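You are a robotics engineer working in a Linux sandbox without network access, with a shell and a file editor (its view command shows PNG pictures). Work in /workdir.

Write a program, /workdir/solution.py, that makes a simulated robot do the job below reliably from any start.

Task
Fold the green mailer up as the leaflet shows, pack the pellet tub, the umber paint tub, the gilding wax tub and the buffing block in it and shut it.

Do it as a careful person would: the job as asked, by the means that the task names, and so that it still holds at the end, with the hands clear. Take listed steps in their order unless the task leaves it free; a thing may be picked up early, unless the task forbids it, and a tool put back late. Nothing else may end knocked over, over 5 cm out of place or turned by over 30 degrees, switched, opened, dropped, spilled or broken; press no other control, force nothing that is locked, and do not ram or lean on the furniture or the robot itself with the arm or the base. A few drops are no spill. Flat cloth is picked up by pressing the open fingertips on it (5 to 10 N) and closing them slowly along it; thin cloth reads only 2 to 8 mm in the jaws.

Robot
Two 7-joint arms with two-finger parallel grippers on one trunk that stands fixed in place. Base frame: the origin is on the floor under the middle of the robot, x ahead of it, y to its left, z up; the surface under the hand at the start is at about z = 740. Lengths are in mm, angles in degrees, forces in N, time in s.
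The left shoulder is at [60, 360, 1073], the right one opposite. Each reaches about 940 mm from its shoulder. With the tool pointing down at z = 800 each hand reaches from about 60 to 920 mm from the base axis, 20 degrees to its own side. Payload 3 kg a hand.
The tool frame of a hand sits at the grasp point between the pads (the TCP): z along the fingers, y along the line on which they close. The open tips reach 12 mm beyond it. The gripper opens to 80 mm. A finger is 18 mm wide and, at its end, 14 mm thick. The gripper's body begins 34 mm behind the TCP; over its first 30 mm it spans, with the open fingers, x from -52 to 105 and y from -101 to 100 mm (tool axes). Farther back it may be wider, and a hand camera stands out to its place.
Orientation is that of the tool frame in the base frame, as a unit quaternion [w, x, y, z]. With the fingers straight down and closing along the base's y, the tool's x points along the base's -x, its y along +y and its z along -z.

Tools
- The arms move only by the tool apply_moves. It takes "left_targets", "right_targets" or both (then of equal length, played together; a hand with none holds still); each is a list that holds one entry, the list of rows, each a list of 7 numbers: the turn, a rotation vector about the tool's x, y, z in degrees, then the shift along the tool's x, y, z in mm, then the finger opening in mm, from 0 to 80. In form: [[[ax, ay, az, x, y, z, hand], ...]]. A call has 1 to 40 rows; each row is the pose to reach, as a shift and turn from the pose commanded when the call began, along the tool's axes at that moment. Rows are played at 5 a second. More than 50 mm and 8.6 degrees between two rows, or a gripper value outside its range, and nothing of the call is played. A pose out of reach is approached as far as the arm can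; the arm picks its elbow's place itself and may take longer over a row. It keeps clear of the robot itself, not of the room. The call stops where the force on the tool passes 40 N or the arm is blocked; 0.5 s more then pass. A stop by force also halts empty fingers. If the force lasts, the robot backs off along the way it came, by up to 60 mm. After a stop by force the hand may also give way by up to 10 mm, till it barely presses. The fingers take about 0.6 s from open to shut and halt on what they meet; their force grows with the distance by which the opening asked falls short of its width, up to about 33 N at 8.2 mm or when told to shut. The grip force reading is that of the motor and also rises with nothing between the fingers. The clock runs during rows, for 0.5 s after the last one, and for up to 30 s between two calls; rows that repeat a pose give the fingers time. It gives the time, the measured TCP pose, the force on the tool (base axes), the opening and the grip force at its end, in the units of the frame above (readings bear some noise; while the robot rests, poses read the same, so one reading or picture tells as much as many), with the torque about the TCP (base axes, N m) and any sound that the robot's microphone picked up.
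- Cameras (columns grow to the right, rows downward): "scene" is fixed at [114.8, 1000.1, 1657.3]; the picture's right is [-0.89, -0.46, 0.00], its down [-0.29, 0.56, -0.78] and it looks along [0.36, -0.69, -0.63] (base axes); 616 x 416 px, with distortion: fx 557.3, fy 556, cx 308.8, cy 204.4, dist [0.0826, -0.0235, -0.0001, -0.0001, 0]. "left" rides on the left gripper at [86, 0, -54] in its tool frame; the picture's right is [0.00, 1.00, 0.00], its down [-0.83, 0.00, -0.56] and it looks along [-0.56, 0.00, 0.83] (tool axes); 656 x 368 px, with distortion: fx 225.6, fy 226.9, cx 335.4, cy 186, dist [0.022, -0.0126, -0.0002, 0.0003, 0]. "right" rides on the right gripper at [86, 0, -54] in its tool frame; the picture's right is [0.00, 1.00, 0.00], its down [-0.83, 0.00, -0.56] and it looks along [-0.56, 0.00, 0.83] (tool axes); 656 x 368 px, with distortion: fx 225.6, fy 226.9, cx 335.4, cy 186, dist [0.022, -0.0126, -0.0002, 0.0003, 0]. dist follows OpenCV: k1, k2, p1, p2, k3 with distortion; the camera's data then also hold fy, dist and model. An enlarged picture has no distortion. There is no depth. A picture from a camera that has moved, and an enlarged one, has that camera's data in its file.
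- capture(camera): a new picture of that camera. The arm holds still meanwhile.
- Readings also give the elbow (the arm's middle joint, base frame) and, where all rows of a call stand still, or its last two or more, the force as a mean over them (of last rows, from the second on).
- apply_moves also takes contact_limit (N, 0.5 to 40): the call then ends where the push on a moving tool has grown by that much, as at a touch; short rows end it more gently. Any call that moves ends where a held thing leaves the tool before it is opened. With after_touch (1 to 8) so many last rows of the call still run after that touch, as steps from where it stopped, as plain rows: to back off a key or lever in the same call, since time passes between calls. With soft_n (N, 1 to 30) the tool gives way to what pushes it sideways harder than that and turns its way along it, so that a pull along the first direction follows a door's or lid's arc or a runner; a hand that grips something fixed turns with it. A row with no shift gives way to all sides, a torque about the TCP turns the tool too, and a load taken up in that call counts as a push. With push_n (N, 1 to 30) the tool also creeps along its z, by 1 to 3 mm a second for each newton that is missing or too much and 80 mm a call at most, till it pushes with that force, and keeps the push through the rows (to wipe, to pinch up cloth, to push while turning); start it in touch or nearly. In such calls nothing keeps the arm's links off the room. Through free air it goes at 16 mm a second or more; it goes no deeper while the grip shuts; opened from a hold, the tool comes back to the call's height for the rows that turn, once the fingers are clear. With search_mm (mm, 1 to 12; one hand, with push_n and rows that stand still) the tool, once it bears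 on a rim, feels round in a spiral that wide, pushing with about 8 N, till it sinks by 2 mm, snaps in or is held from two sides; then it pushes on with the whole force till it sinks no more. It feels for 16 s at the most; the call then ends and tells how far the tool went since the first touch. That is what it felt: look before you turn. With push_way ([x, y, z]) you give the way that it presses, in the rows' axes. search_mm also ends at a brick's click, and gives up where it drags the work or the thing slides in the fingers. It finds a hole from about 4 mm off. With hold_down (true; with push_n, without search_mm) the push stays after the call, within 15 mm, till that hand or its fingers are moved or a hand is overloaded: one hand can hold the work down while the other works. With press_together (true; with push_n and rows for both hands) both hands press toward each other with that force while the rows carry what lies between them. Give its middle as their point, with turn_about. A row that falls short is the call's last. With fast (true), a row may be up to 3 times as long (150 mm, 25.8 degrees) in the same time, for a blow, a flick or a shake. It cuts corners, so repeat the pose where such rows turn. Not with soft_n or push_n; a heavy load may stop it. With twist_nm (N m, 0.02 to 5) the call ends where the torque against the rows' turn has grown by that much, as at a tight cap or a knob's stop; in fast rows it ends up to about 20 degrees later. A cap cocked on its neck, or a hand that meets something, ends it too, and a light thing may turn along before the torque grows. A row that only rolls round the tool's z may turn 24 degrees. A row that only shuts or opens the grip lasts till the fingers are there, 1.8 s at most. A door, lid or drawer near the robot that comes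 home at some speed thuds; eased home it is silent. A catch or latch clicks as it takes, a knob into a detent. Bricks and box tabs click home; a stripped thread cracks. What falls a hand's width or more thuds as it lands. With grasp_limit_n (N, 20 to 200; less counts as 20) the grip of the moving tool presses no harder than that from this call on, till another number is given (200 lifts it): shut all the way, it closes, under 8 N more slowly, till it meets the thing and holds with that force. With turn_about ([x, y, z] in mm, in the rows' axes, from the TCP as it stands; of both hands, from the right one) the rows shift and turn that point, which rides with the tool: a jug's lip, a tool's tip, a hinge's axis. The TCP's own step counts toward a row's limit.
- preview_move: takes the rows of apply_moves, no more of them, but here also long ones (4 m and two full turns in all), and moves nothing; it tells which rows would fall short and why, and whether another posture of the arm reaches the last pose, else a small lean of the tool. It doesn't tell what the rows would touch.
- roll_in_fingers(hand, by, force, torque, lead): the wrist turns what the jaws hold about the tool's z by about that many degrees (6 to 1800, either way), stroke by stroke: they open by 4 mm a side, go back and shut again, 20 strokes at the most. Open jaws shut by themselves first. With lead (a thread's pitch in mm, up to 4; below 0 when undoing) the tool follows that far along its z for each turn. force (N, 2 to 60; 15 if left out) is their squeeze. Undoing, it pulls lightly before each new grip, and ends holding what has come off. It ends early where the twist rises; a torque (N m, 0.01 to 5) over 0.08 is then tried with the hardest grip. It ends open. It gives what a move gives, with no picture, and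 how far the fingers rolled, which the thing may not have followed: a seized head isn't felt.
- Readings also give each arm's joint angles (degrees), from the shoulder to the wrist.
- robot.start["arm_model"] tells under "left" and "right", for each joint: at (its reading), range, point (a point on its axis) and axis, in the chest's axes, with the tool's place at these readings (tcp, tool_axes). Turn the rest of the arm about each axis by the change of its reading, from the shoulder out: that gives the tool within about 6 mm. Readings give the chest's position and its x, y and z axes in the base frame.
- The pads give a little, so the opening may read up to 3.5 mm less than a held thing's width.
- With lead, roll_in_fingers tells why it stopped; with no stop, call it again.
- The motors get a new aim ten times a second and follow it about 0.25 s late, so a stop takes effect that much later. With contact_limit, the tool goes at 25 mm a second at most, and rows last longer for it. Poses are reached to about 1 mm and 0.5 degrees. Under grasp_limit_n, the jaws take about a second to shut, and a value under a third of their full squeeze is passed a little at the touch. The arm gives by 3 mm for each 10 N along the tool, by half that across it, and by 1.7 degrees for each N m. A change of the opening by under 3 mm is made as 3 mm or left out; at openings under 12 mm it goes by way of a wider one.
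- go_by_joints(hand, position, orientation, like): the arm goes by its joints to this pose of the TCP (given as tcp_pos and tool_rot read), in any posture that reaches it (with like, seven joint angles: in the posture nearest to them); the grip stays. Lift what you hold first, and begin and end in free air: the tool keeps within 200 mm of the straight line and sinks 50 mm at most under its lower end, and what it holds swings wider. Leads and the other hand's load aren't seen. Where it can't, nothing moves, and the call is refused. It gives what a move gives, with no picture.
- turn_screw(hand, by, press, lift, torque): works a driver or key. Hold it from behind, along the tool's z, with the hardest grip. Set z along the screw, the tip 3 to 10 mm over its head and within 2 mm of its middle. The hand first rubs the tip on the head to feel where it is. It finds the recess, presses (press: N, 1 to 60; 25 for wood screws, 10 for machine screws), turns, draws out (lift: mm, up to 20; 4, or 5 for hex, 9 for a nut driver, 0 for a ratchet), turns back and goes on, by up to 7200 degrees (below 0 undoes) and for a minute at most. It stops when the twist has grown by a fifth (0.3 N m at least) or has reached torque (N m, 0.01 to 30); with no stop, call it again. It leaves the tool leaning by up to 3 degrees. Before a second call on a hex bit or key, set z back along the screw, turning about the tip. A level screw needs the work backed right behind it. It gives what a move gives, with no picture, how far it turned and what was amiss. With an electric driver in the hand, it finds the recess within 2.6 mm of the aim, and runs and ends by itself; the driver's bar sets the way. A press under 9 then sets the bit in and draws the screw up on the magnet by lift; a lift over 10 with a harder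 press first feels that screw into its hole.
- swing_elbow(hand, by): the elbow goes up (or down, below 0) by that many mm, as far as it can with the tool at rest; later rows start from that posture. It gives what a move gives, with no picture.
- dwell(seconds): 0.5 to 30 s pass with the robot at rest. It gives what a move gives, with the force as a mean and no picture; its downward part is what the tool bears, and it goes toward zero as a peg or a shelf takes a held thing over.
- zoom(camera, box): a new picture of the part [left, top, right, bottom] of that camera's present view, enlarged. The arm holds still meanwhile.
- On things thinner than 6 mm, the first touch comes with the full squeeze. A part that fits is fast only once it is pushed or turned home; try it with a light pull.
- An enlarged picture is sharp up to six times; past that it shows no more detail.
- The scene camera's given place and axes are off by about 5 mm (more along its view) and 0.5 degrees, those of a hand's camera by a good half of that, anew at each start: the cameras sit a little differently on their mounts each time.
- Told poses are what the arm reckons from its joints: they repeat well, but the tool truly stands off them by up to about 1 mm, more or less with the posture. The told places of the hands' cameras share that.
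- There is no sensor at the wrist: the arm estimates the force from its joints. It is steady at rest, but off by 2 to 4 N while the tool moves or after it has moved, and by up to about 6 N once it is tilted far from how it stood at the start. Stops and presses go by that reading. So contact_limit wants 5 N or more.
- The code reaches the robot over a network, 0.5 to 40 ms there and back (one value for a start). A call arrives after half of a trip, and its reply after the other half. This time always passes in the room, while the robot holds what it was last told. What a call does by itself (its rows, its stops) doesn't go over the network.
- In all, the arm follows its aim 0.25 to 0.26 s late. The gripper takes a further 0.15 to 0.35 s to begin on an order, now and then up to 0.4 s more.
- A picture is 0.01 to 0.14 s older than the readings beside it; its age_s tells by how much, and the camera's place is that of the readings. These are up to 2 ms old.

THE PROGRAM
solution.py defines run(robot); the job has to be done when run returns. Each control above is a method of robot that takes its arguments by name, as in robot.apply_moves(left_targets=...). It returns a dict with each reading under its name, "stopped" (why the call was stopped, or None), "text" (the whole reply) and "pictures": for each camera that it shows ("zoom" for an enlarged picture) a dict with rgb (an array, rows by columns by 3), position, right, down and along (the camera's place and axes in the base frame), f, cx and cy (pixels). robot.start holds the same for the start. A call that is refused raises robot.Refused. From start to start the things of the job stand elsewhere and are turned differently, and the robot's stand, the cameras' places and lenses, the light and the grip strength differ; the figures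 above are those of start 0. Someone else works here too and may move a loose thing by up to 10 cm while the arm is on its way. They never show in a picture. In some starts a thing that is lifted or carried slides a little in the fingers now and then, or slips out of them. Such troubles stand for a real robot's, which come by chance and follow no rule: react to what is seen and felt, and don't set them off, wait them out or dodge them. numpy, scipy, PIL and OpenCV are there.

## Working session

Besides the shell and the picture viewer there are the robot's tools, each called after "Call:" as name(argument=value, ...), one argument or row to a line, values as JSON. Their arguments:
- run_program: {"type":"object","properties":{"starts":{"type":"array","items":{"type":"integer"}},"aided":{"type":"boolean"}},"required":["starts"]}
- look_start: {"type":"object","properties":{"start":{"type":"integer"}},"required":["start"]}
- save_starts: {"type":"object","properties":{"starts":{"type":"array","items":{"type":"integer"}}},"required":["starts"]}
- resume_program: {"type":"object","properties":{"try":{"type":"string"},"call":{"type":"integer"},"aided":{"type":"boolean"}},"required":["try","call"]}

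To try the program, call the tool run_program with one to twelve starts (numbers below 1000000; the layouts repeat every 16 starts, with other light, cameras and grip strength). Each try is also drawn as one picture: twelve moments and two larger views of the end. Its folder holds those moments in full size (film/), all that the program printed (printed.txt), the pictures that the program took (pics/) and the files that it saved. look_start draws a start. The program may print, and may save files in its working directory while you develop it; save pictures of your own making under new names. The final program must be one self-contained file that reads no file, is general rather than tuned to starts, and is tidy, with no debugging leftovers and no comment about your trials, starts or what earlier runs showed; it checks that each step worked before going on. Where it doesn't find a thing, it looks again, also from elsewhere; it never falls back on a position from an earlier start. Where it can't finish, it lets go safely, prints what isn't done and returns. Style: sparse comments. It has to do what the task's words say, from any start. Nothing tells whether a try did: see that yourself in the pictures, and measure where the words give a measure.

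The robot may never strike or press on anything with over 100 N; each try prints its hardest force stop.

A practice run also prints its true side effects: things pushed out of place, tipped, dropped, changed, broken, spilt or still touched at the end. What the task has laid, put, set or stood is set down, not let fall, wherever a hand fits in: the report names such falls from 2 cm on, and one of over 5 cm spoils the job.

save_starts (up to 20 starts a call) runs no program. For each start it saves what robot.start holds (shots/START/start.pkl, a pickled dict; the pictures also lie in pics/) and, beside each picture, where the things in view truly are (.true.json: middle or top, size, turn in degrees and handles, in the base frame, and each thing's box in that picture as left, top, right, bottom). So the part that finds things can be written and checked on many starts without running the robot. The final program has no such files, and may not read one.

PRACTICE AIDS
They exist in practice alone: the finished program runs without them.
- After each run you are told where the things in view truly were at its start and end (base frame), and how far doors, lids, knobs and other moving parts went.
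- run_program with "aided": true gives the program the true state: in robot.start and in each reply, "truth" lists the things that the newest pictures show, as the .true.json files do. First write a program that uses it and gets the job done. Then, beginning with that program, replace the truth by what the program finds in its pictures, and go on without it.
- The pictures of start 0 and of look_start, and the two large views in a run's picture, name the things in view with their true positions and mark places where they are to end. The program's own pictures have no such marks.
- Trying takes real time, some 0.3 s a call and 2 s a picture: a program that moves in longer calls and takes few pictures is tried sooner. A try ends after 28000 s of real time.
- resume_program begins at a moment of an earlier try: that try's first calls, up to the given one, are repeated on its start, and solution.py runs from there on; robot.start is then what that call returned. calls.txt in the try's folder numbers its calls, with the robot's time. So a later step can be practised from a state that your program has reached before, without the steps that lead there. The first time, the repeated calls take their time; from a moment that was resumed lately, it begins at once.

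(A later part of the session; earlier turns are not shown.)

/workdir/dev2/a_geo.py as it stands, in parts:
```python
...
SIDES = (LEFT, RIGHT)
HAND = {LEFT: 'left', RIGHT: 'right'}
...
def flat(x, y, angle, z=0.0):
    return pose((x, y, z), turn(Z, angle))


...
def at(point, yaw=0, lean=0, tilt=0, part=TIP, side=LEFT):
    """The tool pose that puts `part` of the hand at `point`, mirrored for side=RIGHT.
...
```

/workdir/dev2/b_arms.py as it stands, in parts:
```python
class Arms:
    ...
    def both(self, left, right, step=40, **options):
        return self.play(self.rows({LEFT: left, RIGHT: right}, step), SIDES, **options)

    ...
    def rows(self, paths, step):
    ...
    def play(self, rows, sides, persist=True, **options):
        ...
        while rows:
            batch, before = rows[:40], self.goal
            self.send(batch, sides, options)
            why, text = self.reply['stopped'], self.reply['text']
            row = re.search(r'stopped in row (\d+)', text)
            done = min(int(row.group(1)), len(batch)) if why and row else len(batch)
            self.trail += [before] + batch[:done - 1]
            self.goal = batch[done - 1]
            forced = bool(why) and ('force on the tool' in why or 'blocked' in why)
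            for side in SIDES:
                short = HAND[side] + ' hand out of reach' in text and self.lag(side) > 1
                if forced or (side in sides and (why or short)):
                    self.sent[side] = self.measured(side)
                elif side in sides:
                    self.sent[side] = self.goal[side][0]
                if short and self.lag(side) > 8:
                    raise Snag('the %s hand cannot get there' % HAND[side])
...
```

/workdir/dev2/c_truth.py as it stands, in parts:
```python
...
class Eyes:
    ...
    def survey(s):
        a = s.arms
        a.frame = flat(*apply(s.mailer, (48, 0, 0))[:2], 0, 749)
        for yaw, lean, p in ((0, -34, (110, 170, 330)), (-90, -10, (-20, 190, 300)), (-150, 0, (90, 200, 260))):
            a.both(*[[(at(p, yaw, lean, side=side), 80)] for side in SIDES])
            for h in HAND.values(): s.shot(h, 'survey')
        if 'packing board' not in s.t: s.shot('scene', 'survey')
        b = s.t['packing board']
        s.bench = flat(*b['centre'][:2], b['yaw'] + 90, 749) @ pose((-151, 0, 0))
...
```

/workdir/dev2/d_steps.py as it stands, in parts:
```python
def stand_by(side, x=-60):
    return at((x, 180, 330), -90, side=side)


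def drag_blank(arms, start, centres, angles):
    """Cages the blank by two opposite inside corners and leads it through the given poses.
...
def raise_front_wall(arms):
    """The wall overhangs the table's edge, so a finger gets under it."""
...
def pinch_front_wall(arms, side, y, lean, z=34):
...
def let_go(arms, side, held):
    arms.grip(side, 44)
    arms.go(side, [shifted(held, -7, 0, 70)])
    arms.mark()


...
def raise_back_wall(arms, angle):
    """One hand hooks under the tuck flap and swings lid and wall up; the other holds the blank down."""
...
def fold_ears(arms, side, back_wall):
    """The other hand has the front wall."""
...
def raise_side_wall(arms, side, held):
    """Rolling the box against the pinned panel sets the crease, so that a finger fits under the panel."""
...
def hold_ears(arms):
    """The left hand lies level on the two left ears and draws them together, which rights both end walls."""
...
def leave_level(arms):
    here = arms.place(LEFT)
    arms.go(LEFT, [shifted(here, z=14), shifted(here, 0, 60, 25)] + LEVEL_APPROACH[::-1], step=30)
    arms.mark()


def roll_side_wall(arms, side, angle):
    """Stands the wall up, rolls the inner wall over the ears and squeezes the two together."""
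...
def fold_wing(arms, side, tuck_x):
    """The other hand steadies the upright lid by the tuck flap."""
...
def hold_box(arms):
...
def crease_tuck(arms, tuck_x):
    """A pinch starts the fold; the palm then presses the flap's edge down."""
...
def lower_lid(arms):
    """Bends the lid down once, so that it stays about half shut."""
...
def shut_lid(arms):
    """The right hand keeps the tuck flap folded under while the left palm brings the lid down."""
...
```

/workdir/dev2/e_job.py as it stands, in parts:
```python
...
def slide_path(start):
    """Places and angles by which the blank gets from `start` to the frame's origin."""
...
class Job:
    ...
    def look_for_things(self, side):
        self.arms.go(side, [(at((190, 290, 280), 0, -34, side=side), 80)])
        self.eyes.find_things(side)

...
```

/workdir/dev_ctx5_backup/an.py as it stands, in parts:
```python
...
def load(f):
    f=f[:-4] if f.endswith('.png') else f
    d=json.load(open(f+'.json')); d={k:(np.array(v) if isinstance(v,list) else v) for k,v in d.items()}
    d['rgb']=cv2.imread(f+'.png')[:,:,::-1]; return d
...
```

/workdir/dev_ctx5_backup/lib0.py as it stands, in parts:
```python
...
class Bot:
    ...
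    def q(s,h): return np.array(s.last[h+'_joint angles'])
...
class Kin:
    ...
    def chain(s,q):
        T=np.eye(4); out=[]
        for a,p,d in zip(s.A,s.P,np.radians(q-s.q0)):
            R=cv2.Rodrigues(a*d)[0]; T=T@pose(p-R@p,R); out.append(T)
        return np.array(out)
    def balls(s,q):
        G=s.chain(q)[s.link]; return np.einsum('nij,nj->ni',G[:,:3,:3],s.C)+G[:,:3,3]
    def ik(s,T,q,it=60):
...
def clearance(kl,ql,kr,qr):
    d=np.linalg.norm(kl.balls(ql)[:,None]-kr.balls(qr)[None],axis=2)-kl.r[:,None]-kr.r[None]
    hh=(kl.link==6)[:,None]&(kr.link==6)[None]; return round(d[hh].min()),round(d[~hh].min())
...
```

```bash
cd /workdir && python3 - <<'E'
import re
s=open('dev2/c_truth.py').read()
s=s.replace("((0, -34, (110, 170, 330)), (-90, -10, (-20, 190, 300)), (-150, 0, (90, 200, 260)))","((0, -10, (-90, 160, 320)), (-90, 0, (-30, 190, 300)), (-140, 0, (50, 190, 240)))")
open('dev2/c_truth.py','w').write(s)
s=open('dev2/e_job.py').read()
s=s.replace("at((190, 290, 280), 0, -34, side=side)","at((10, 290, 290), 0, -10, side=side)")
open('dev2/e_job.py','w').write(s)
E
cat > dev/dry.py <<'E'
import sys,pickle,inspect,collections; sys.path.insert(0,'/workdir/dev')
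import lib0,numpy as np
src=''.join(open('/workdir/dev2/'+f).read() for f in('a_geo.py','b_arms.py','c_truth.py','d_steps.py','e_job.py'))
exec(compile(src,'all','exec'))
st=pickle.load(open('/workdir/shots/9/start.pkl','rb'))
class R: start=st
class Fake(Arms):
    def __init__(s):
        super().__init__(R); s.k={x:lib0.Kin(st,HAND[x]) for x in SIDES}; s.q={x:s.k[x].q0.copy() for x in SIDES}; s.res=collections.OrderedDict()
    def measured(s,side): return s.goal[side][0] if hasattr(s,'goal') else super().measured(side)
    def opening(s,side): return 3.
    def force(s,side): return np.zeros(3)
    def dwell(s,t): pass
    def play(s,rows,sides,**o):
        f=[x for x in inspect.stack(0) if x.function not in('play','go','both','grip')][0]
        r=s.res.setdefault(f.function,dict(bad=set(),hh=999,ha=999,tr=999))
        for row in rows[::2]+rows[-1:]:
            for x in sides:
                s.q[x],ok=s.k[x].ik(row[x][0],s.q[x],25)
                if not ok: r['bad'].add('%s%d'%(HAND[x][0],f.lineno))
                c=s.k[x].balls(s.q[x]); m=s.k[x].link>=4
                r['tr']=min(r['tr'],int((np.hypot(c[m,0],c[m,1])-s.k[x].r[m]).min()))
            a,b=lib0.clearance(s.k[1],s.q[1],s.k[-1],s.q[-1]); r['hh']=min(r['hh'],a); r['ha']=min(r['ha'],b)
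        s.goal=rows[-1]
def go(x,y):
    a=Fake(); a.frame=flat(x,y,0,749)
    def look(): a.both([stand_by(1)],[stand_by(-1)])
    look(); drag_blank(a,flat(60,0,0),*slide_path(flat(60,0,0))); look()
    raise_front_wall(a); look(); raise_back_wall(a,0); look()
    for sd in SIDES:
        h=pinch_front_wall(a,-sd,-60*sd,22); fold_ears(a,sd,73); raise_side_wall(a,sd,h)
        if sd>0: roll_side_wall(a,sd,46)
        let_go(a,-sd,h); look()
    hold_ears(a); roll_side_wall(a,-1,46); a.go(-1,[at((-40,220,200),-30,side=-1)]); leave_level(a); look()
    for sd in SIDES: fold_wing(a,sd,60); look()
    try: hold_box(a)
    except Snag: pass
    crease_tuck(a,60); lower_lid(a); leave_level(a); look(); shut_lid(a); look()
    return a.res
if __name__=='__main__':
    P=[(488,166),(379,-25),(397,51),(417,193),(536,20),(525,-20),(540,160)]
    out=[go(*p) for p in P]; print(' '*18,*['%-22s'%(p,) for p in P])
    for k in out[0]: print('%-18s'%k,*['%-22s'%('%d/%d/%d %s'%(o[k]['hh'],o[k]['ha'],o[k]['tr'],','.join(sorted(o[k]['bad'])))) for o in out])
E
time python3 dev/dry.py
```

```text
                   (488, 166)             (379, -25)             (397, 51)              (417, 193)             (536, 20)              (525, -20)             (540, 160)            
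look               63/44/146              62/-14/44 l27,r27      63/-14/-10 l27,r27     63/100/-42 l27         63/100/246             63/100/176             63/24/136             
drag_blank         186/195/214            180/215/203 r303       186/221/175            186/180/157            186/225/280            186/218/286            186/200/257           
raise_front_wall   35/73/-14 r315,r316    35/85/-22 r312,r315    35/80/-36              35/68/-47 r315         35/85/183 r315         35/85/-27              35/75/31 r315         
raise_back_wall    70/46/136              70/46/167              70/46/166              70/46/64               70/46/293              70/46/280              70/46/193             
pinch_front_wall   173/119/149            149/99/116 l325        141/117/149 l325       173/115/76 l325        173/208/288            173/208/270            173/158/208           
let_go             33/62/152              33/-50/164             33/-34/162             33/60/80 l334          33/87/295              33/87/286              33/69/208             
fold_ears          49/45/135              49/-22/94 l389,l390,r389,r390 49/-24/124 l389        49/31/63 l389,l390     49/116/275             49/116/261             49/61/190             
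raise_side_wall    23/5/91                12/-59/151 l406,l408,l410,l415 5/-67/118 l406,l408,l410,l417 23/6/24                23/67/216              23/62/205              23/4/152              
roll_side_wall     21/55/170              11/-94/111 l460,l461,l462,r458 17/-46/114 l458,l460,l461 21/55/107              21/75/334              21/75/327              21/67/219             
hold_ears          231/220/363            151/159/239 l431,l436  153/159/301 l431,l436  230/250/299            231/250/296            231/250/283            231/233/356           
<module>           134/201/180            144/167/138            140/186/132            134/201/116            134/201/408            134/201/233            134/201/228           
leave_level        152/139/371            117/71/281 l442        125/103/345 l442       152/138/306            152/213/309            152/213/294            152/95/366            
fold_wing          47/89/92               13/12/34 l489,l494,l495,l497,l499,l500 1/13/-1 l489,l494,l497,l499,l500 47/89/45               47/89/283              47/89/184              47/89/160             
hold_box           230/149/396            151/90/239 l519,l520   153/121/301 l519,l520  231/201/347            231/250/351            231/208/336            230/190/396           
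crease_tuck        197/130/216 r537,r540,r542,r543,r544,r546,r548 115/157/1              102/163/-25            84/53/-16              84/138/369             84/138/256             84/34/95              
lower_lid          138/123/338 r558,r559,r561 68/142/-28             57/141/-43             36/42/14               36/117/376             36/117/286             36/34/122             
shut_lid           -36/-5/185 r582,r583,r585,r586,r594 99/86/-32 l580,l582,l585,l588,l594,r580,r582,r583,r586,r594 88/99/-24 l580,l582,l585,l588,l594,r580,r582,r583,r586,r594 40/64/-42              40/59/196 r582,r583,r586 40/53/-17              40/-16/6              
real	0m12.564s
user	0m12.703s
sys	0m0.064s
```

```bash
cd /workdir && python3 - <<'E'
s=open('dev/dry.py').read()
s=s.replace("class R: start=st","""class R: start=st
def ik(s,T,q,it=25):
    q=np.array(q,float); mid=s.lim.mean(1); half=(s.lim[:,1]-s.lim[:,0])/2
    for i in range(it):
        G=s.chain(q); E=G[-1]@s.T0
        e=np.r_[(T[:3,3]-E[:3,3])/300,cv2.Rodrigues(T[:3,:3]@E[:3,:3].T)[0].ravel()]
        if i>2 and np.abs(e).max()<3e-3: return q,True
        a=np.einsum('nij,nj->ni',G[:,:3,:3],s.A); p=np.einsum('nij,nj->ni',G[:,:3,:3],s.P)+G[:,:3,3]
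        J=np.vstack([np.cross(a,E[:3,3]-p).T/300,a.T]); e*=min(1,.2/max(1e-9,np.linalg.norm(e)))
        P=J.T@np.linalg.inv(J@J.T+5e-4*np.eye(6)); u=(q-mid)/half
        g=-.25*np.radians(q)*[1,0,1,0,.3,0,0]-.6*u**7
        q=np.clip(q+np.degrees(P@e+(i<3)*(np.eye(7)-np.linalg.pinv(J)@J)@g),s.lim[:,0]+1,s.lim[:,1]-1)
    return q,False
lib0.Kin.ik=ik""").replace("m=s.k[x].link>=4","m=(s.k[x].link>=4)&(c[:,2]<1300)")
s=s.replace("r['bad'].add('%s%d'%(HAND[x][0],f.lineno))","r['bad'].add('%s%d'%(HAND[x][0],f.lineno%100))")
open('dev/dry.py','w').write(s)
E
python3 dev/dry.py; python3 -c "
import pickle; s=pickle.load(open('shots/9/start.pkl','rb')); print(s['arm_model']['left']['range'],s['arm_model']['left']['point'])"
```

```text
                   (488, 166)             (379, -25)             (397, 51)              (417, 193)             (536, 20)              (525, -20)             (540, 160)            
look               63/100/151             58/5/129 l40,r40       63/100/106             63/100/96              63/100/278             63/100/214             63/100/193            
drag_blank         186/212/231            186/222/181 r3         186/225/167            186/206/171            186/224/292            186/216/296            186/212/273           
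raise_front_wall   34/80/146 r15,r16,r18  35/85/-17 r12,r15,r20  35/85/-35              35/79/-54 r15          34/85/184 r15,r16,r18  34/85/178 r15          33/80/182 r15,r16,r18 
raise_back_wall    70/46/259              70/46/155              70/46/176              70/46/213              70/46/287              70/46/280              70/46/293             
pinch_front_wall   173/183/216            125/133/144 l25        173/145/147            173/173/157 l25        173/164/280            173/149/283            173/194/261           
let_go             33/87/255              30/-31/151             33/87/174              33/87/190              33/87/284              33/87/277              33/87/294             
fold_ears          49/115/215             49/-23/213 l89         49/-11/205 l89         49/64/152 l89,l90      49/114/284             49/91/289              49/116/259            
raise_side_wall    23/33/248              19/-10/155 l15,l17     23/14/169              23/17/197              23/4/279               23/7/270               23/45/266             
roll_side_wall     21/75/250              9/-82/222 l58,l59,l60,l61,l62 21/75/198              21/75/237              21/75/340              21/75/342              21/75/295             
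hold_ears          230/250/436            230/221/256            230/238/307            230/247/406            230/224/400            230/215/378            230/250/460           
<module>           134/201/247            134/201/226            134/201/207            134/201/185            134/201/321            134/201/327            134/201/292           
leave_level        152/212/436            152/213/291            152/212/333            152/208/410            152/213/400            152/213/380            152/212/460           
fold_wing          47/89/242              47/79/208              47/89/186              47/89/173              47/89/314              47/82/323              47/89/286             
hold_box           230/250/436            230/225/256            230/241/307            230/248/406            230/224/400            230/216/378            230/250/460           
crease_tuck        84/138/273             84/138/204             84/138/204             84/118/212             84/138/317             84/138/314             84/138/287            
lower_lid          36/117/256             36/117/195             36/117/186             36/117/197             36/117/305             36/117/312             36/117/300            
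shut_lid           40/77/150 r82,r83,r85,r86,r94 40/103/24 r80,r82,r94  40/93/-14              40/77/-31 r82,r83,r85,r86,r94 40/88/196 r82,r83      40/92/-17              40/77/191 r82,r83,r85,r86,r94
[[-164.0, 164.0], [-99.0, 99.0], [-164.0, 164.0], [6.0, 174.0], [-164.0, 164.0], [-33.0, 179.0], [-209.0, 119.0]] [[60.0, 360.0, 0.0], [60.0, 360.0, 0.0], [11.5, 366.2, 312.2], [91.0, 348.2, 324.9], [424.9, 276.5, 131.1], [424.9, 276.5, 131.1], [510.9, 258.4, 23.9]]
```

```bash
cd /workdir && cat > mk2.sh <<'E'
#!/bin/sh
cd /workdir; E=${EYES:-dev2/c_truth.py}
cat dev2/a_geo.py dev2/b_arms.py $E dev2/d_steps.py dev2/e_job.py dev2/z_dev.py "$@" > solution.py; python3 -m py_compile solution.py
E
chmod +x mk2.sh; ./mk2.sh
```

```text
(no output)
```

Call:
run_program(
  starts=[9],
  aided=true,
)

```text
start 9: the program ran to its end; ended at 134 s after 94 calls; force stops 0; side effects: none; picture: runs/054_start9/film.png
truly, at the start (base frame, mm): green mailer middle [548.0, 164.0, 750.0], turned -89.0 degrees; pellet tub middle [699.0, 447.0, 764.0], turned -168.0 degrees; green mailer inside top [552.0, 164.0, 752.0], turned -89.0 degrees; umber paint tub middle [690.0, -82.0, 762.0], turned 137.0 degrees; gilding wax tub middle [480.0, -99.0, 760.0], turned 167.0 degrees; buffing block middle [696.0, -161.0, 760.0], turned -86.0 degrees; green mailer left outer wall middle [545.0, 291.0, 750.0], turned to 0.0 degrees (shut 90.0, open 0.0); green mailer left front ear middle [458.0, 283.0, 750.0], turned to -0.0 degrees (shut 90.0, open 0.0); green mailer left wall top middle [544.0, 324.0, 750.0], turned to -0.0 degrees (shut 90.0, open 0.0); green mailer left inner wall middle [543.0, 355.0, 750.0], turned to -0.0 degrees (shut 90.0, open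 0.0); green mailer front wall middle [460.0, 162.0, 750.0], turned to 0.0 degrees (shut 90.0, open 0.0); green mailer left back ear middle [632.0, 287.0, 750.0], turned to 0.0 degrees (shut 90.0, open 0.0); green mailer right inner wall middle [552.0, -28.0, 750.0], turned to -0.0 degrees (shut 90.0, open 0.0); green mailer back wall middle [636.0, 166.0, 750.0], turned to -0.0 degrees (shut 90.0, open 0.0); packing board middle [639.0, 166.0, 744.0], turned -89.0 degrees; green mailer right wall top middle [551.0, 4.0, 750.0], turned to -0.0 degrees (shut 90.0, open 0.0)
truly, at the end (base frame, mm): green mailer middle [548.0, 164.0, 750.0], turned -89.0 degrees; pellet tub middle [676.0, 466.0, 764.0], turned -169.0 degrees; green mailer inside top [552.0, 164.0, 752.0], turned -89.0 degrees; umber paint tub middle [690.0, -82.0, 762.0], turned 137.0 degrees; gilding wax tub middle [556.0, -96.0, 760.0], turned 166.0 degrees; buffing block middle [696.0, -161.0, 760.0], turned -86.0 degrees; green mailer right front ear middle [463.0, 41.0, 750.0], turned to 0.0 degrees (shut 90.0, open 0.0); green mailer left front ear middle [458.0, 283.0, 750.0], turned to -0.0 degrees (shut 90.0, open 0.0); green mailer left inner wall middle [543.0, 355.0, 750.0], turned to -0.0 degrees (shut 90.0, open 0.0); green mailer right inner wall middle [552.0, -28.0, 750.0], turned to -0.0 degrees (shut 90.0, open 0.0); green mailer right wall top middle [551.0, 4.0, 750.0], turned to -0.0 degrees (shut 90.0, open 0.0); green mailer left wall top middle [544.0, 324.0, 750.0], turned to -0.0 degrees (shut 90.0, open 0.0); green mailer right outer wall middle [550.0, 36.0, 750.0], turned to 0.0 degrees (shut 90.0, open 0.0); green mailer left outer wall middle [545.0, 291.0, 750.0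], turned to 0.0 degrees (shut 90.0, open 0.0); green mailer front wall middle [460.0, 162.0, 750.0], turned to 0.0 degrees (shut 90.0, open 0.0); green mailer right back ear middle [637.0, 45.0, 750.0], turned to 0.0 degrees (shut 90.0, open 0.0)
truly, parts that move: green mailer left outer wall turns from 90 (shut) to 0 (open) degrees: 0 at the start, 0 to 0 on the way, 0 at the end; green mailer left front ear turns from 90 (shut) to 0 (open) degrees: -0 at the start, -0 to -0 on the way, -0 at the end; green mailer left wall top turns from 90 (shut) to 0 (open) degrees: -0 at the start, -0 to -0 on the way, -0 at the end; green mailer left inner wall turns from 90 (shut) to 0 (open) degrees: -0 at the start, -0 to -0 on the way, -0 at the end; green mailer front wall turns from 90 (shut) to 0 (open) degrees: 0 at the start, 0 to 0 on the way, 0 at the end; green mailer left back ear turns from 90 (shut) to 0 (open) degrees: 0 at the start, 0 to 0 on the way, 0 at the end; green mailer right inner wall turns from 90 (shut) to 0 (open) degrees: -0 at the start, -0 to -0 on the way, -0 at the end; green mailer back wall turns from 90 (shut) to 0 (open) degrees: -0 at the start, -0 to -0 on the way, -0 at the end
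sliding the blank to the table edge: stopped in row 1 (left hand): the force on the tool changed by as much as was asked; the commanded pose now lies on the row's line, as far along as the tool got
sliding the blank to the table edge: stopped in row 1 (left hand): the force on the tool changed by as much as was asked; the commanded pose now lies on the row's line, as far along as the tool got
sliding the blank to the table edge: stopped in row 1 (left hand): the force on the tool changed by as much as was asked; the commanded pose now lies on the row's line, as far along as the tool got
sliding the blank to the table edge: stopped in row 2 (left hand): the force on the tool changed by as much as was asked; the commanded pose now lies on the row's line, as far along as the tool got
sliding the blank to the table edge: stopped in row 1 (left hand): the force on the tool changed by as much as was asked; the commanded pose now lies on the row's line, as far along as the tool got
sliding the blank to the table edge: stopped in row 1 (left hand): the force on the tool changed by as much as was asked; the commanded pose now lies on the row's line, as far along as the tool got
Not done: sliding the blank to the table edge at call 94
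```

```bash
cd /workdir && sed -n 1,34p runs/054_start9/log.txt | cut -c1-200
```

```text
1 survey:253 M[-48,-1,1] y1 buf[100,-326,11] wax[-116,-264,11] pel[103,282,15] pai[94,-247,13] l[-90,160,320]F[1,0,-1]w80 r[-91,-160,320]F[0,-2,1]w80
4 survey:253 M[-48,-1,1] y1 l[-30,190,300]F[0,0,-1]w80 r[-30,-190,300]F[-1,0,1]w80
7 survey:253 M[-48,-1,1] y1 l[50,190,240]F[1,0,2]w80 r[50,-190,240]F[0,0,0]w80
10 look_for_things:689 M[60,0,1] y0 l[10,290,290]F[1,-1,0]w80
12 look_for_things:689 M[60,0,1] y0 r[10,-291,290]F[1,-2,1]w80
14 pick:701 M[60,0,1] y0 l[216,280,110]F[-1,-1,2]w73
16 pick:710 M[60,0,1] y0 l[216,280,48]F[-1,0,0]w73
17 pick:711 M[60,0,1] y0 l[216,279,12]F[1,0,2]w73
18 pick:712 M[60,0,1] y0 l[216,279,12]F[0,0,1]w53
19 pick:716 M[60,0,1] y0 pel[216,279,30] l[216,280,26]F[1,0,-2]w53
20 move_aside:748 M[60,0,1] y0 pel[192,298,29] l[192,299,25]F[1,-1,-1]w53
21 move_aside:749 M[60,0,1] y0 pel[193,299,16] l[193,300,12]F[0,0,1]w53
22 move_aside:750 M[60,0,1] y0 l[193,300,12]F[0,0,1]w65
23 move_aside:751 M[60,0,1] y0 l[192,299,110]F[-1,-1,0]w65
24 look_for_things:689 M[60,0,1] y0 l[10,290,289]F[1,-1,-1]w80
26 pick:701 M[60,0,1] y0 r[-13,-262,110]F[-3,0,1]w57
28 pick:710 M[60,0,1] y0 r[-12,-263,47]F[-3,0,2]w57
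29 pick:711 M[60,0,1] y0 r[-13,-263,12]F[-1,-1,0]w57
30 pick:712 M[60,0,1] y0 r[-13,-263,12]F[-1,-1,0]w36
31 pick:716 M[60,0,1] y0 wax[-13,-262,25] r[-13,-262,26]F[-1,1,-1]w36
32 move_aside:748 M[60,0,1] y0 wax[63,-261,26] r[64,-260,26]F[-2,1,1]w36
33 move_aside:749 M[60,0,1] y0 wax[63,-261,12] r[64,-260,13]F[0,2,2]w36
34 move_aside:750 M[60,0,1] y0 r[64,-260,13]F[0,2,2]w49
35 move_aside:751 M[60,0,1] y0 r[64,-261,109]F[0,0,0]w49
36 look_for_things:689 M[60,0,1] y0 r[10,-291,289]F[0,-1,0]w80
38 look:674 M[60,0,1] y0 l[-59,180,330]F[0,0,0]w80 r[-60,-181,330]F[-1,1,-1]w80
41 drag_blank:294 M[60,0,1] y0 l[145,167,14]F[-1,0,1]w0 r[-26,-168,14]F[0,1,2]w0
42 drag_blank:297 M[60,0,1] y0 l[145,168,0]F[-1,1,1]w0  >> stopped in row 9 (left hand): the force on the tool changed by as much as was asked; the commanded pose now lies on the row's line,as far alo
43 drag_blank:297 M[60,0,1] y0 l[145,168,0]F[-1,1,1]w0 r[-25,-169,14]F[-1,2,0]w0  >> stopped in row 1 (left hand): the force on the tool changed by as much as was asked; the commanded pose now lies on
44 back_out:222 M[60,0,1] y0 l[-61,181,330]F[1,0,0]w80 r[-60,-179,330]F[0,-1,0]w80
45 back_out:226 M[60,0,1] y0 l[-61,181,330]F[1,0,0]w80 r[-60,-180,330]F[-1,0,-1]w80
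46 back_out:227 M[60,0,1] y0 l[-61,181,330]F[1,0,0]w80 r[-60,-180,330]F[-1,0,-1]w80
47 look:674 M[60,0,1] y0 l[-60,180,330]F[1,0,0]w80 r[-60,-180,330]F[-1,0,-1]w80
50 drag_blank:294 M[60,0,1] y0 l[145,167,14]F[-1,1,2]w0 r[-25,-169,14]F[-1,0,1]w0
```

```bash
cd /workdir && sed -i "s/('force on the tool' in why or 'blocked' in why)/('passed its limit' in why or 'blocked' in why)/" dev2/b_arms.py && ./mk2.sh
```

```text
(no output)
```

Call:
run_program(
  starts=[9],
  aided=true,
)

```text
start 9: the program ran to its end; ended at 278 s after 126 calls; force stops 0; side effects: none; picture: runs/055_start9/film.png
truly, at the start (base frame, mm): green mailer middle [548.0, 164.0, 750.0], turned -89.0 degrees; pellet tub middle [699.0, 447.0, 764.0], turned -168.0 degrees; green mailer inside top [552.0, 164.0, 752.0], turned -89.0 degrees; umber paint tub middle [690.0, -82.0, 762.0], turned 137.0 degrees; gilding wax tub middle [480.0, -99.0, 760.0], turned 167.0 degrees; buffing block middle [696.0, -161.0, 760.0], turned -86.0 degrees; green mailer left outer wall middle [545.0, 291.0, 750.0], turned to 0.0 degrees (shut 90.0, open 0.0); green mailer left front ear middle [458.0, 283.0, 750.0], turned to -0.0 degrees (shut 90.0, open 0.0); green mailer left wall top middle [544.0, 324.0, 750.0], turned to -0.0 degrees (shut 90.0, open 0.0); green mailer left inner wall middle [543.0, 355.0, 750.0], turned to -0.0 degrees (shut 90.0, open 0.0); green mailer front wall middle [460.0, 162.0, 750.0], turned to 0.0 degrees (shut 90.0, open 0.0); green mailer left back ear middle [632.0, 287.0, 750.0], turned to 0.0 degrees (shut 90.0, open 0.0); green mailer right inner wall middle [552.0, -28.0, 750.0], turned to -0.0 degrees (shut 90.0, open 0.0); green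 mailer back wall middle [636.0, 166.0, 750.0], turned to -0.0 degrees (shut 90.0, open 0.0); packing board middle [639.0, 166.0, 744.0], turned -89.0 degrees; green mailer right wall top middle [551.0, 4.0, 750.0], turned to -0.0 degrees (shut 90.0, open 0.0)
truly, at the end (base frame, mm): green mailer middle [501.0, 165.0, 751.0], turned -86.0 degrees; pellet tub middle [676.0, 466.0, 764.0], turned -169.0 degrees; green mailer inside top [505.0, 165.0, 752.0], turned -86.0 degrees; umber paint tub middle [691.0, -82.0, 762.0], turned 137.0 degrees; gilding wax tub middle [557.0, -96.0, 760.0], turned 167.0 degrees; buffing block middle [697.0, -161.0, 760.0], turned -86.0 degrees; green mailer left lid wing middle [573.0, 278.0, 865.0], turned to -1.5 degrees (shut 90.0, open 0.0); green mailer right lid wing middle [587.0, 62.0, 865.0], turned to 1.0 degrees (shut 90.0, open 0.0); green mailer tuck flap middle [594.0, 171.0, 946.0], turned to 0.0 degrees (shut 90.0, open 0.0); green mailer right front ear middle [442.0, 39.0, 777.0], turned to 0.1 degrees (shut 90.0, open 0.0); green mailer left front ear middle [425.0, 281.0, 777.0], turned to 0.0 degrees (shut 90.0, open 0.0); green mailer lid middle [580.0, 170.0, 864.0], turned to 1.3 degrees (shut 90.0, open 0.0); green mailer left back ear middle [557.0, 290.0, 778.0], turned to -1.1 degrees (shut 90.0, open 0.0); green mailer right back ear middle [574.0, 49.0, 778.0], turned to -1.1 degrees (shut 90.0, open 0.0); green mailer right inner wall middle [514.0, -26.0, 751.0], turned to 0.1 degrees (shut 90.0, open 0.0); green mailer left inner wall middle [488.0, 356.0, 751.0], turned to -0.0 degrees (shut 90.0, open 0.0)
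truly, parts that move: green mailer left outer wall turns from 90 (shut) to 0 (open) degrees: 0 at the start, 0 to 1.5 on the way, 0.3 at the end; green mailer left front ear turns from 90 (shut) to 0 (open) degrees: -0 at the start, -0 to -0 on the way, 0 at the end; green mailer left wall top turns from 90 (shut) to 0 (open) degrees: -0 at the start, -0 to -0 on the way, -0 at the end; green mailer left inner wall turns from 90 (shut) to 0 (open) degrees: -0 at the start, -0 to -0 on the way, -0 at the end; green mailer front wall turns from 90 (shut) to 0 (open) degrees: 0 at the start, 0 to 120.8 on the way, 70.6 at the end; green mailer left back ear turns from 90 (shut) to 0 (open) degrees: 0 at the start, -1.2 to 0 on the way, -1.1 at the end; green mailer right inner wall turns from 90 (shut) to 0 (open) degrees: -0 at the start, -0 to 1.3 on the way, 0.1 at the end; green mailer back wall turns from 90 (shut) to 0 (open) degrees: -0 at the start, -0.4 to 92.1 on the way, 79.2 at the end
height 0.0
Not done: raising the back wall at call 126
```

```bash
cd /workdir && sed -n '/drag_blank/,$p' runs/055_start9/log.txt | head -42 | cut -c1-170
```

```text
41 drag_blank:294 M[60,0,1] y0 l[145,168,14]F[-1,0,0]w0 r[-25,-168,14]F[0,1,2]w0
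42 drag_blank:297 M[60,0,1] y0 l[145,168,0]F[0,0,0]w0  >> stopped in row 9 (left hand): the force on the tool changed by as much as was asked; the commanded pose now lies
43 drag_blank:299 M[60,0,1] y0 l[145,166,0]F[0,1,0]w0
44 drag_blank:297 M[60,0,1] y0 r[-26,-168,0]F[-1,-2,1]w0  >> stopped in row 9 (right hand): the force on the tool changed by as much as was asked; the commanded pose now 
45 drag_blank:299 M[60,0,1] y0 r[-25,-169,1]F[-1,0,0]w0
46 drag_blank:301 M[4,0,2] y0 l[76,159,1]F[1,0,1]w0 r[-76,-159,1]F[0,1,-1]w0
47 drag_blank:303 M[4,0,2] y0 l[80,164,120]F[0,0,0]w0 r[-79,-164,120]F[0,0,-1]w0
48 look:674 M[4,0,2] y0 l[-59,183,330]F[1,1,0]w80 r[-60,-181,330]F[0,-1,0]w80
51 raise_front_wall:312 M[0,0,2] y0 l[17,19,24]F[1,-2,1]w80 r[-140,-171,200]F[0,1,1]w0
52 raise_front_wall:313 M[0,0,1] y0 l[17,20,6]F[-5,2,12]w80
53 raise_front_wall:315 M[0,0,1] y0 l[17,19,6]F[-5,2,12]w80 r[-149,-25,-20]F[0,-1,-1]w0
54 raise_front_wall:316 M[10,-2,1] y3 FW=120 l[20,19,5]F[4,0,8]w80 r[-35,-25,33]F[-4,1,2]w0
55 raise_front_wall:317 M[10,-2,1] y3 l[20,19,5]F[4,0,8]w80
56 raise_front_wall:318 M[9,-2,1] y3 FW=71 l[19,19,6]F[2,0,8]w80 r[-134,-27,107]F[0,1,0]w0
57 raise_front_wall:320 M[9,-1,1] y3 l[52,21,134]F[1,-1,-2]w80 r[-110,-151,200]F[0,0,0]w0
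58 look:674 M[9,-1,1] y3 l[-60,182,330]F[1,-2,-1]w80 r[-59,-181,330]F[-2,1,-1]w80
61 raise_back_wall:349 M[0,0,1] y0 l[200,201,260]F[-1,-1,1]w80
62 pinch_front_wall:325 M[0,0,2] y0 FW=90 r[-59,49,33]F[0,1,2]w3
63 raise_back_wall:353 M[1,0,2] y0 l[259,128,91]F[2,-1,0]w80
64 raise_back_wall:354 M[1,-8,46] y0 t17 r[-59,29,92]F[2,0,0]w3
65 raise_back_wall:355 M[1,-8,46] y0 t17 l[256,34,73]F[0,0,1]w80
66 raise_back_wall:356 M[1,0,9] y0 t6 BW=3 FW=96 L=2 l[250,41,73]F[1,-1,0]w80 r[-58,49,34]F[1,-2,2]w3
67 let_go:333 M[2,0,9] y0 t7 FW=72 r[-59,49,32]F[-1,0,-1]w44
68 let_go:334 M[2,0,9] y0 t7 FW=70 r[-66,49,102]F[-2,0,-1]w44
69 raise_back_wall:358 M[1,0,9] y0 t7 r[0,-15,18]F[-1,0,0]w80
70 raise_back_wall:359 M[1,-1,1] y0 BW=10 L=7 l[248,40,72]F[0,-1,0]w80 r[1,-16,3]F[-4,0,14]w80
71 raise_back_wall:360 M[1,-1,1] y0 BW=86 L=10 l[63,42,210]F[4,0,1]w80 r[1,-16,3]F[-4,0,13]w80
72 raise_back_wall:362 M[1,-1,1] y0 BW=40 L=2 l[207,41,146]F[0,0,2]w80 r[1,-16,3]F[-5,0,14]w80
73 raise_back_wall:363 M[0,-1,2] y0 r[-20,-121,90]F[1,-1,1]w80
74 raise_back_wall:367 M[-2,-2,2] y0 r[0,-198,14]F[1,1,1]w70
75 raise_back_wall:368 M[-2,-2,1] y0 r[1,-197,3]F[-6,-5,18]w70
76 raise_back_wall:370 M[-3,-2,1] y0 L=11 l[-69,42,150]F[3,-1,3]w80 r[1,-197,3]F[-3,-3,17]w70
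77 raise_back_wall:371 M[-3,-2,1] y0 RBE=-3 r[1,-196,3]F[-2,-3,17]w70
78 raise_back_wall:372 M[-3,-2,1] y0 L=1 l[168,130,180]F[1,-2,1]w80 r[1,-196,3]F[-3,-3,17]w70
79 raise_back_wall:374 M[-2,-2,1] y0 BW=78 l[81,242,280]F[2,-2,0]w80 r[-1,-198,120]F[0,1,1]w70
80 look:674 M[-2,-2,1] y0 l[-59,182,330]F[2,0,0]w80 r[-61,-181,330]F[-1,0,2]w80
83 raise_back_wall:349 M[0,0,1] y0 l[201,201,260]F[0,0,1]w80
84 pinch_front_wall:325 M[0,2,1] y0 BW=74 FW=90 r[-59,49,33]F[0,0,2]w3
85 raise_back_wall:353 M[1,2,2] y0 l[259,128,91]F[0,1,1]w80
86 raise_back_wall:354 M[1,-6,48] y0 t17 r[-59,30,92]F[0,0,-2]w3
87 raise_back_wall:355 M[1,-6,47] y0 t17 l[256,34,73]F[1,1,1]w80
88 raise_back_wall:356 M[1,2,2] y0 l[250,41,73]F[2,-1,1]w80 r[-58,49,33]F[0,0,3]w3
```

```bash
cd /workdir && ls && cat mk2.sh && wc -l dev2/* && cat dev2/a_geo.py dev2/b_arms.py
```

```text
__pycache__
dev
dev2
dev_ctx5_backup
log.txt
mk.sh
mk2.sh
mont.py
pics
runs
shots
solution.py
start0
tmp.py
tmp_geo.py
tmp_mont.py
#!/bin/sh
cd /workdir; E=${EYES:-dev2/c_truth.py}
cat dev2/a_geo.py dev2/b_arms.py $E dev2/d_steps.py dev2/e_job.py dev2/z_dev.py "$@" > solution.py; python3 -m py_compile solution.py
   97 dev2/a_geo.py
  131 dev2/b_arms.py
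   44 dev2/c_truth.py
  322 dev2/d_steps.py
  284 dev2/e_job.py
   45 dev2/z_dev.py
  923 total
"""Folds the green mailer, packs the three tubs and the block in it and shuts it.

Places are given in the mailer's frame: the origin lies on the board under the middle of
the mailer's floor, x points to the lid, y to the left and z up (mm and degrees).
"""
import re

import cv2
import numpy as np
from scipy.optimize import least_squares
from scipy.spatial.transform import Rotation

LEFT, RIGHT = 1, -1
SIDES = (LEFT, RIGHT)
HAND = {LEFT: 'left', RIGHT: 'right'}
X, Y, Z = np.eye(3)
DOWN = np.diag([-1.0, 1.0, -1.0])

# The end of the fingers in the tool frame: its middle, its camera-side edge, its far edge.
TIP, TOE, HEEL = (0, 0, 12), (9, 0, 12), (-9, 0, 12)


class Snag(Exception):
    """A move was stopped or fell short."""


class Unfinished(Exception):
    """A step could not be done."""


def turn(axis, degrees):
    return cv2.Rodrigues(np.asarray(axis, float) * np.radians(degrees))[0]


def pose(point=(0, 0, 0), rotation=np.eye(3)):
    result = np.eye(4)
    result[:3, :3], result[:3, 3] = rotation, point
    return result


def flat(x, y, angle, z=0.0):
    return pose((x, y, z), turn(Z, angle))


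def heading(frame):
    return np.degrees(np.arctan2(frame[1, 0], frame[0, 0]))


def wrap(angle, period=360):
    return (angle + period / 2) % period - period / 2


def way(angle):
    return np.array([np.cos(np.radians(angle)), np.sin(np.radians(angle))])


def apply(frame, points):
    return np.asarray(points, float) @ frame[:3, :3].T + frame[:3, 3]


def shifted(place, x=0, y=0, z=0):
    return pose((x, y, z)) @ place


def hinge(point, axis, degrees):
    rotation = turn(axis, degrees)
    return pose(point - rotation @ point, rotation)


def at(point, yaw=0, lean=0, tilt=0, part=TIP, side=LEFT):
    """The tool pose that puts `part` of the hand at `point`, mirrored for side=RIGHT.

    At yaw 0 the camera is toward -x. The hand leans toward its camera and tilts toward its y.
    """
    mirror = np.array([1, side, 1])
    rotation = turn(Z, side * yaw) @ DOWN @ turn(Y, -lean) @ turn(X, side * tilt)
    return pose(mirror * point - rotation @ (mirror * part), rotation)


def apart(a, b):
    angle = np.linalg.norm(cv2.Rodrigues(a[:3, :3].T @ b[:3, :3])[0])
    return np.linalg.norm(a[:3, 3] - b[:3, 3]), np.degrees(angle)


def swing_and_yaw(side, place):
    axis = np.cross(-Z, place[:3, 2])
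    sine = np.linalg.norm(axis)
    swing = axis / max(sine, 1e-9) * np.arctan2(sine, -place[2, 2])
    x = Rotation.from_rotvec(-swing).apply(place[:3, 0])
    middle = -45 * side
    return np.append(np.degrees(swing[:2]), wrap(np.degrees(np.arctan2(-x[1], -x[0])) - middle) + middle)


def between(side, a, b, share):
    """A pose between two others, turning the way round that the wrist's range allows."""
    sx, sy, yaw = swing_and_yaw(side, a) * (1 - share) + swing_and_yaw(side, b) * share
    return pose(a[:3, 3] * (1 - share) + b[:3, 3] * share, turn((sx, sy, 0), 1) @ turn(Z, yaw) @ DOWN)


class Arms:
    """Plays paths given in `frame`. A waypoint is a pose or (pose, opening); None keeps the pose."""

    def __init__(self, robot):
        self.robot, self.reply = robot, robot.start
        self.frame = np.eye(4)
        self.sent = {side: self.measured(side) for side in SIDES}
        self.goal = {side: (self.sent[side], min(80.0, self.opening(side))) for side in SIDES}
        self.trail = []
        self.heard = ''

    def measured(self, side):
        w, x, y, z = self.reply[HAND[side] + '_tool_rot']
        return pose(self.reply[HAND[side] + '_tcp_pos'], Rotation.from_quat([x, y, z, w]).as_matrix())

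    def place(self, side):
        return np.linalg.inv(self.frame) @ self.measured(side)

    def tip(self, side):
        return apply(self.place(side), TIP)

    def force(self, side):
        return self.frame[:3, :3].T @ self.reply[HAND[side] + '_contact_force']

    def opening(self, side):
        return float(self.reply[HAND[side] + '_grip_width'])

    def dwell(self, seconds):
        self.reply = self.robot.dwell(seconds=seconds)

    def go(self, side, path, step=40, **options):
        return self.play(self.rows({side: path}, step), [side], **options)

    def both(self, left, right, step=40, **options):
        return self.play(self.rows({LEFT: left, RIGHT: right}, step), SIDES, **options)

    def pair(self, side, own, other, **options):
        return self.both(*((own, other) if side == LEFT else (other, own)), **options)

    def grip(self, side, opening, **options):
        return self.go(side, [(None, opening)] * 3, **options)

    def rows(self, paths, step):
        rows, last = [], dict(self.goal)
        for index in range(max(map(len, paths.values()))):
            aim, count = dict(last), 1
            for side, path in paths.items():
                if index < len(path):
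                    place, opening = path[index] if isinstance(path[index], tuple) else (path[index], last[side][1])
                    aim[side] = (last[side][0] if place is None else self.frame @ place, opening)
                marks = [between(side, last[side][0], aim[side][0], k / 6) for k in range(7)]
                length, angle = 6 * np.max([apart(a, b) for a, b in zip(marks, marks[1:])], axis=0)
                count = max(count, int(np.ceil(max(length / step, angle / 8) - 1e-6)))
            for k in range(1, count + 1):
                rows.append({side: (between(side, last[side][0], aim[side][0], k / count), aim[side][1])
                             for side in SIDES})
            last = aim
        return rows

    def send(self, rows, sides, options):
        targets = {}
        for side in sides:
            inverse, lines = np.linalg.inv(self.sent[side]), []
            for row in rows:
                move = inverse @ row[side][0]
                angles = Rotation.from_matrix(move[:3, :3]).as_rotvec(degrees=True)
                lines.append([float(v) for v in (*angles, *move[:3, 3], row[side][1])])
            targets[HAND[side] + '_targets'] = [lines]
        try:
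            self.reply = self.robot.apply_moves(**targets, **options)
        except self.robot.Refused as refusal:
            raise Snag(str(refusal))
        self.heard += ' '.join(re.findall(r'heard:(.*)', self.reply['text']))

    def play(self, rows, sides, persist=True, **options):
        """Returns why a touch or a lost load ended the path. A first stop by force is tried again."""
        while rows:
            batch, before = rows[:40], self.goal
            self.send(batch, sides, options)
            why, text = self.reply['stopped'], self.reply['text']
            row = re.search(r'stopped in row (\d+)', text)
            done = min(int(row.group(1)), len(batch)) if why and row else len(batch)
            self.trail += [before] + batch[:done - 1]
            self.goal = batch[done - 1]
            forced = bool(why) and ('passed its limit' in why or 'blocked' in why)
            for side in SIDES:
                short = HAND[side] + ' hand out of reach' in text and self.lag(side) > 1
                if forced or (side in sides and (why or short)):
                    self.sent[side] = self.measured(side)
                elif side in sides:
                    self.sent[side] = self.goal[side][0]
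                if short and self.lag(side) > 8:
                    raise Snag('the %s hand cannot get there' % HAND[side])
            if why and not forced:
                self.goal = {side: (self.sent[side], self.goal[side][1]) for side in SIDES}
                return why
            rows = rows[done:]
            if forced:
                if not persist:
                    raise Snag(why)
                persist, sides = False, SIDES
                rows = self.lead_in(self.goal, 4) + rows
            elif rows:
                rows = self.lead_in(rows[0], 45) + rows[1:]

    def lag(self, side):
        return max(apart(self.measured(side), self.goal[side][0]))

    def lead_in(self, row, step):
        gaps = np.array([apart(self.sent[side], row[side][0]) for side in SIDES])
        count = max(1, int(np.ceil(max(gaps[:, 0].max() / step, gaps[:, 1].max() / 8.2))))
        return [{side: (between(side, self.sent[side], row[side][0], k / count), row[side][1]) for side in SIDES}
                for k in range(1, count + 1)]

    def mark(self):
        """From here on the hands can leave by opening and going up."""
        self.trail = []

    def back_out(self):
        rows, self.trail = self.trail[::-1], []
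        try:
            if rows:
                self.play(self.lead_in(rows[0], 10) + rows[1:], SIDES)
        except Snag:
            pass
        self.goal = {side: (self.sent[side], self.goal[side][1]) for side in SIDES}
        self.both(*[[(None, max(40.0, self.goal[side][1]))] * 4 for side in SIDES])
        self.both(*[[shifted(self.place(side), z=np.clip(240 - self.tip(side)[2], 0, 120))] for side in SIDES])
        self.mark()
```

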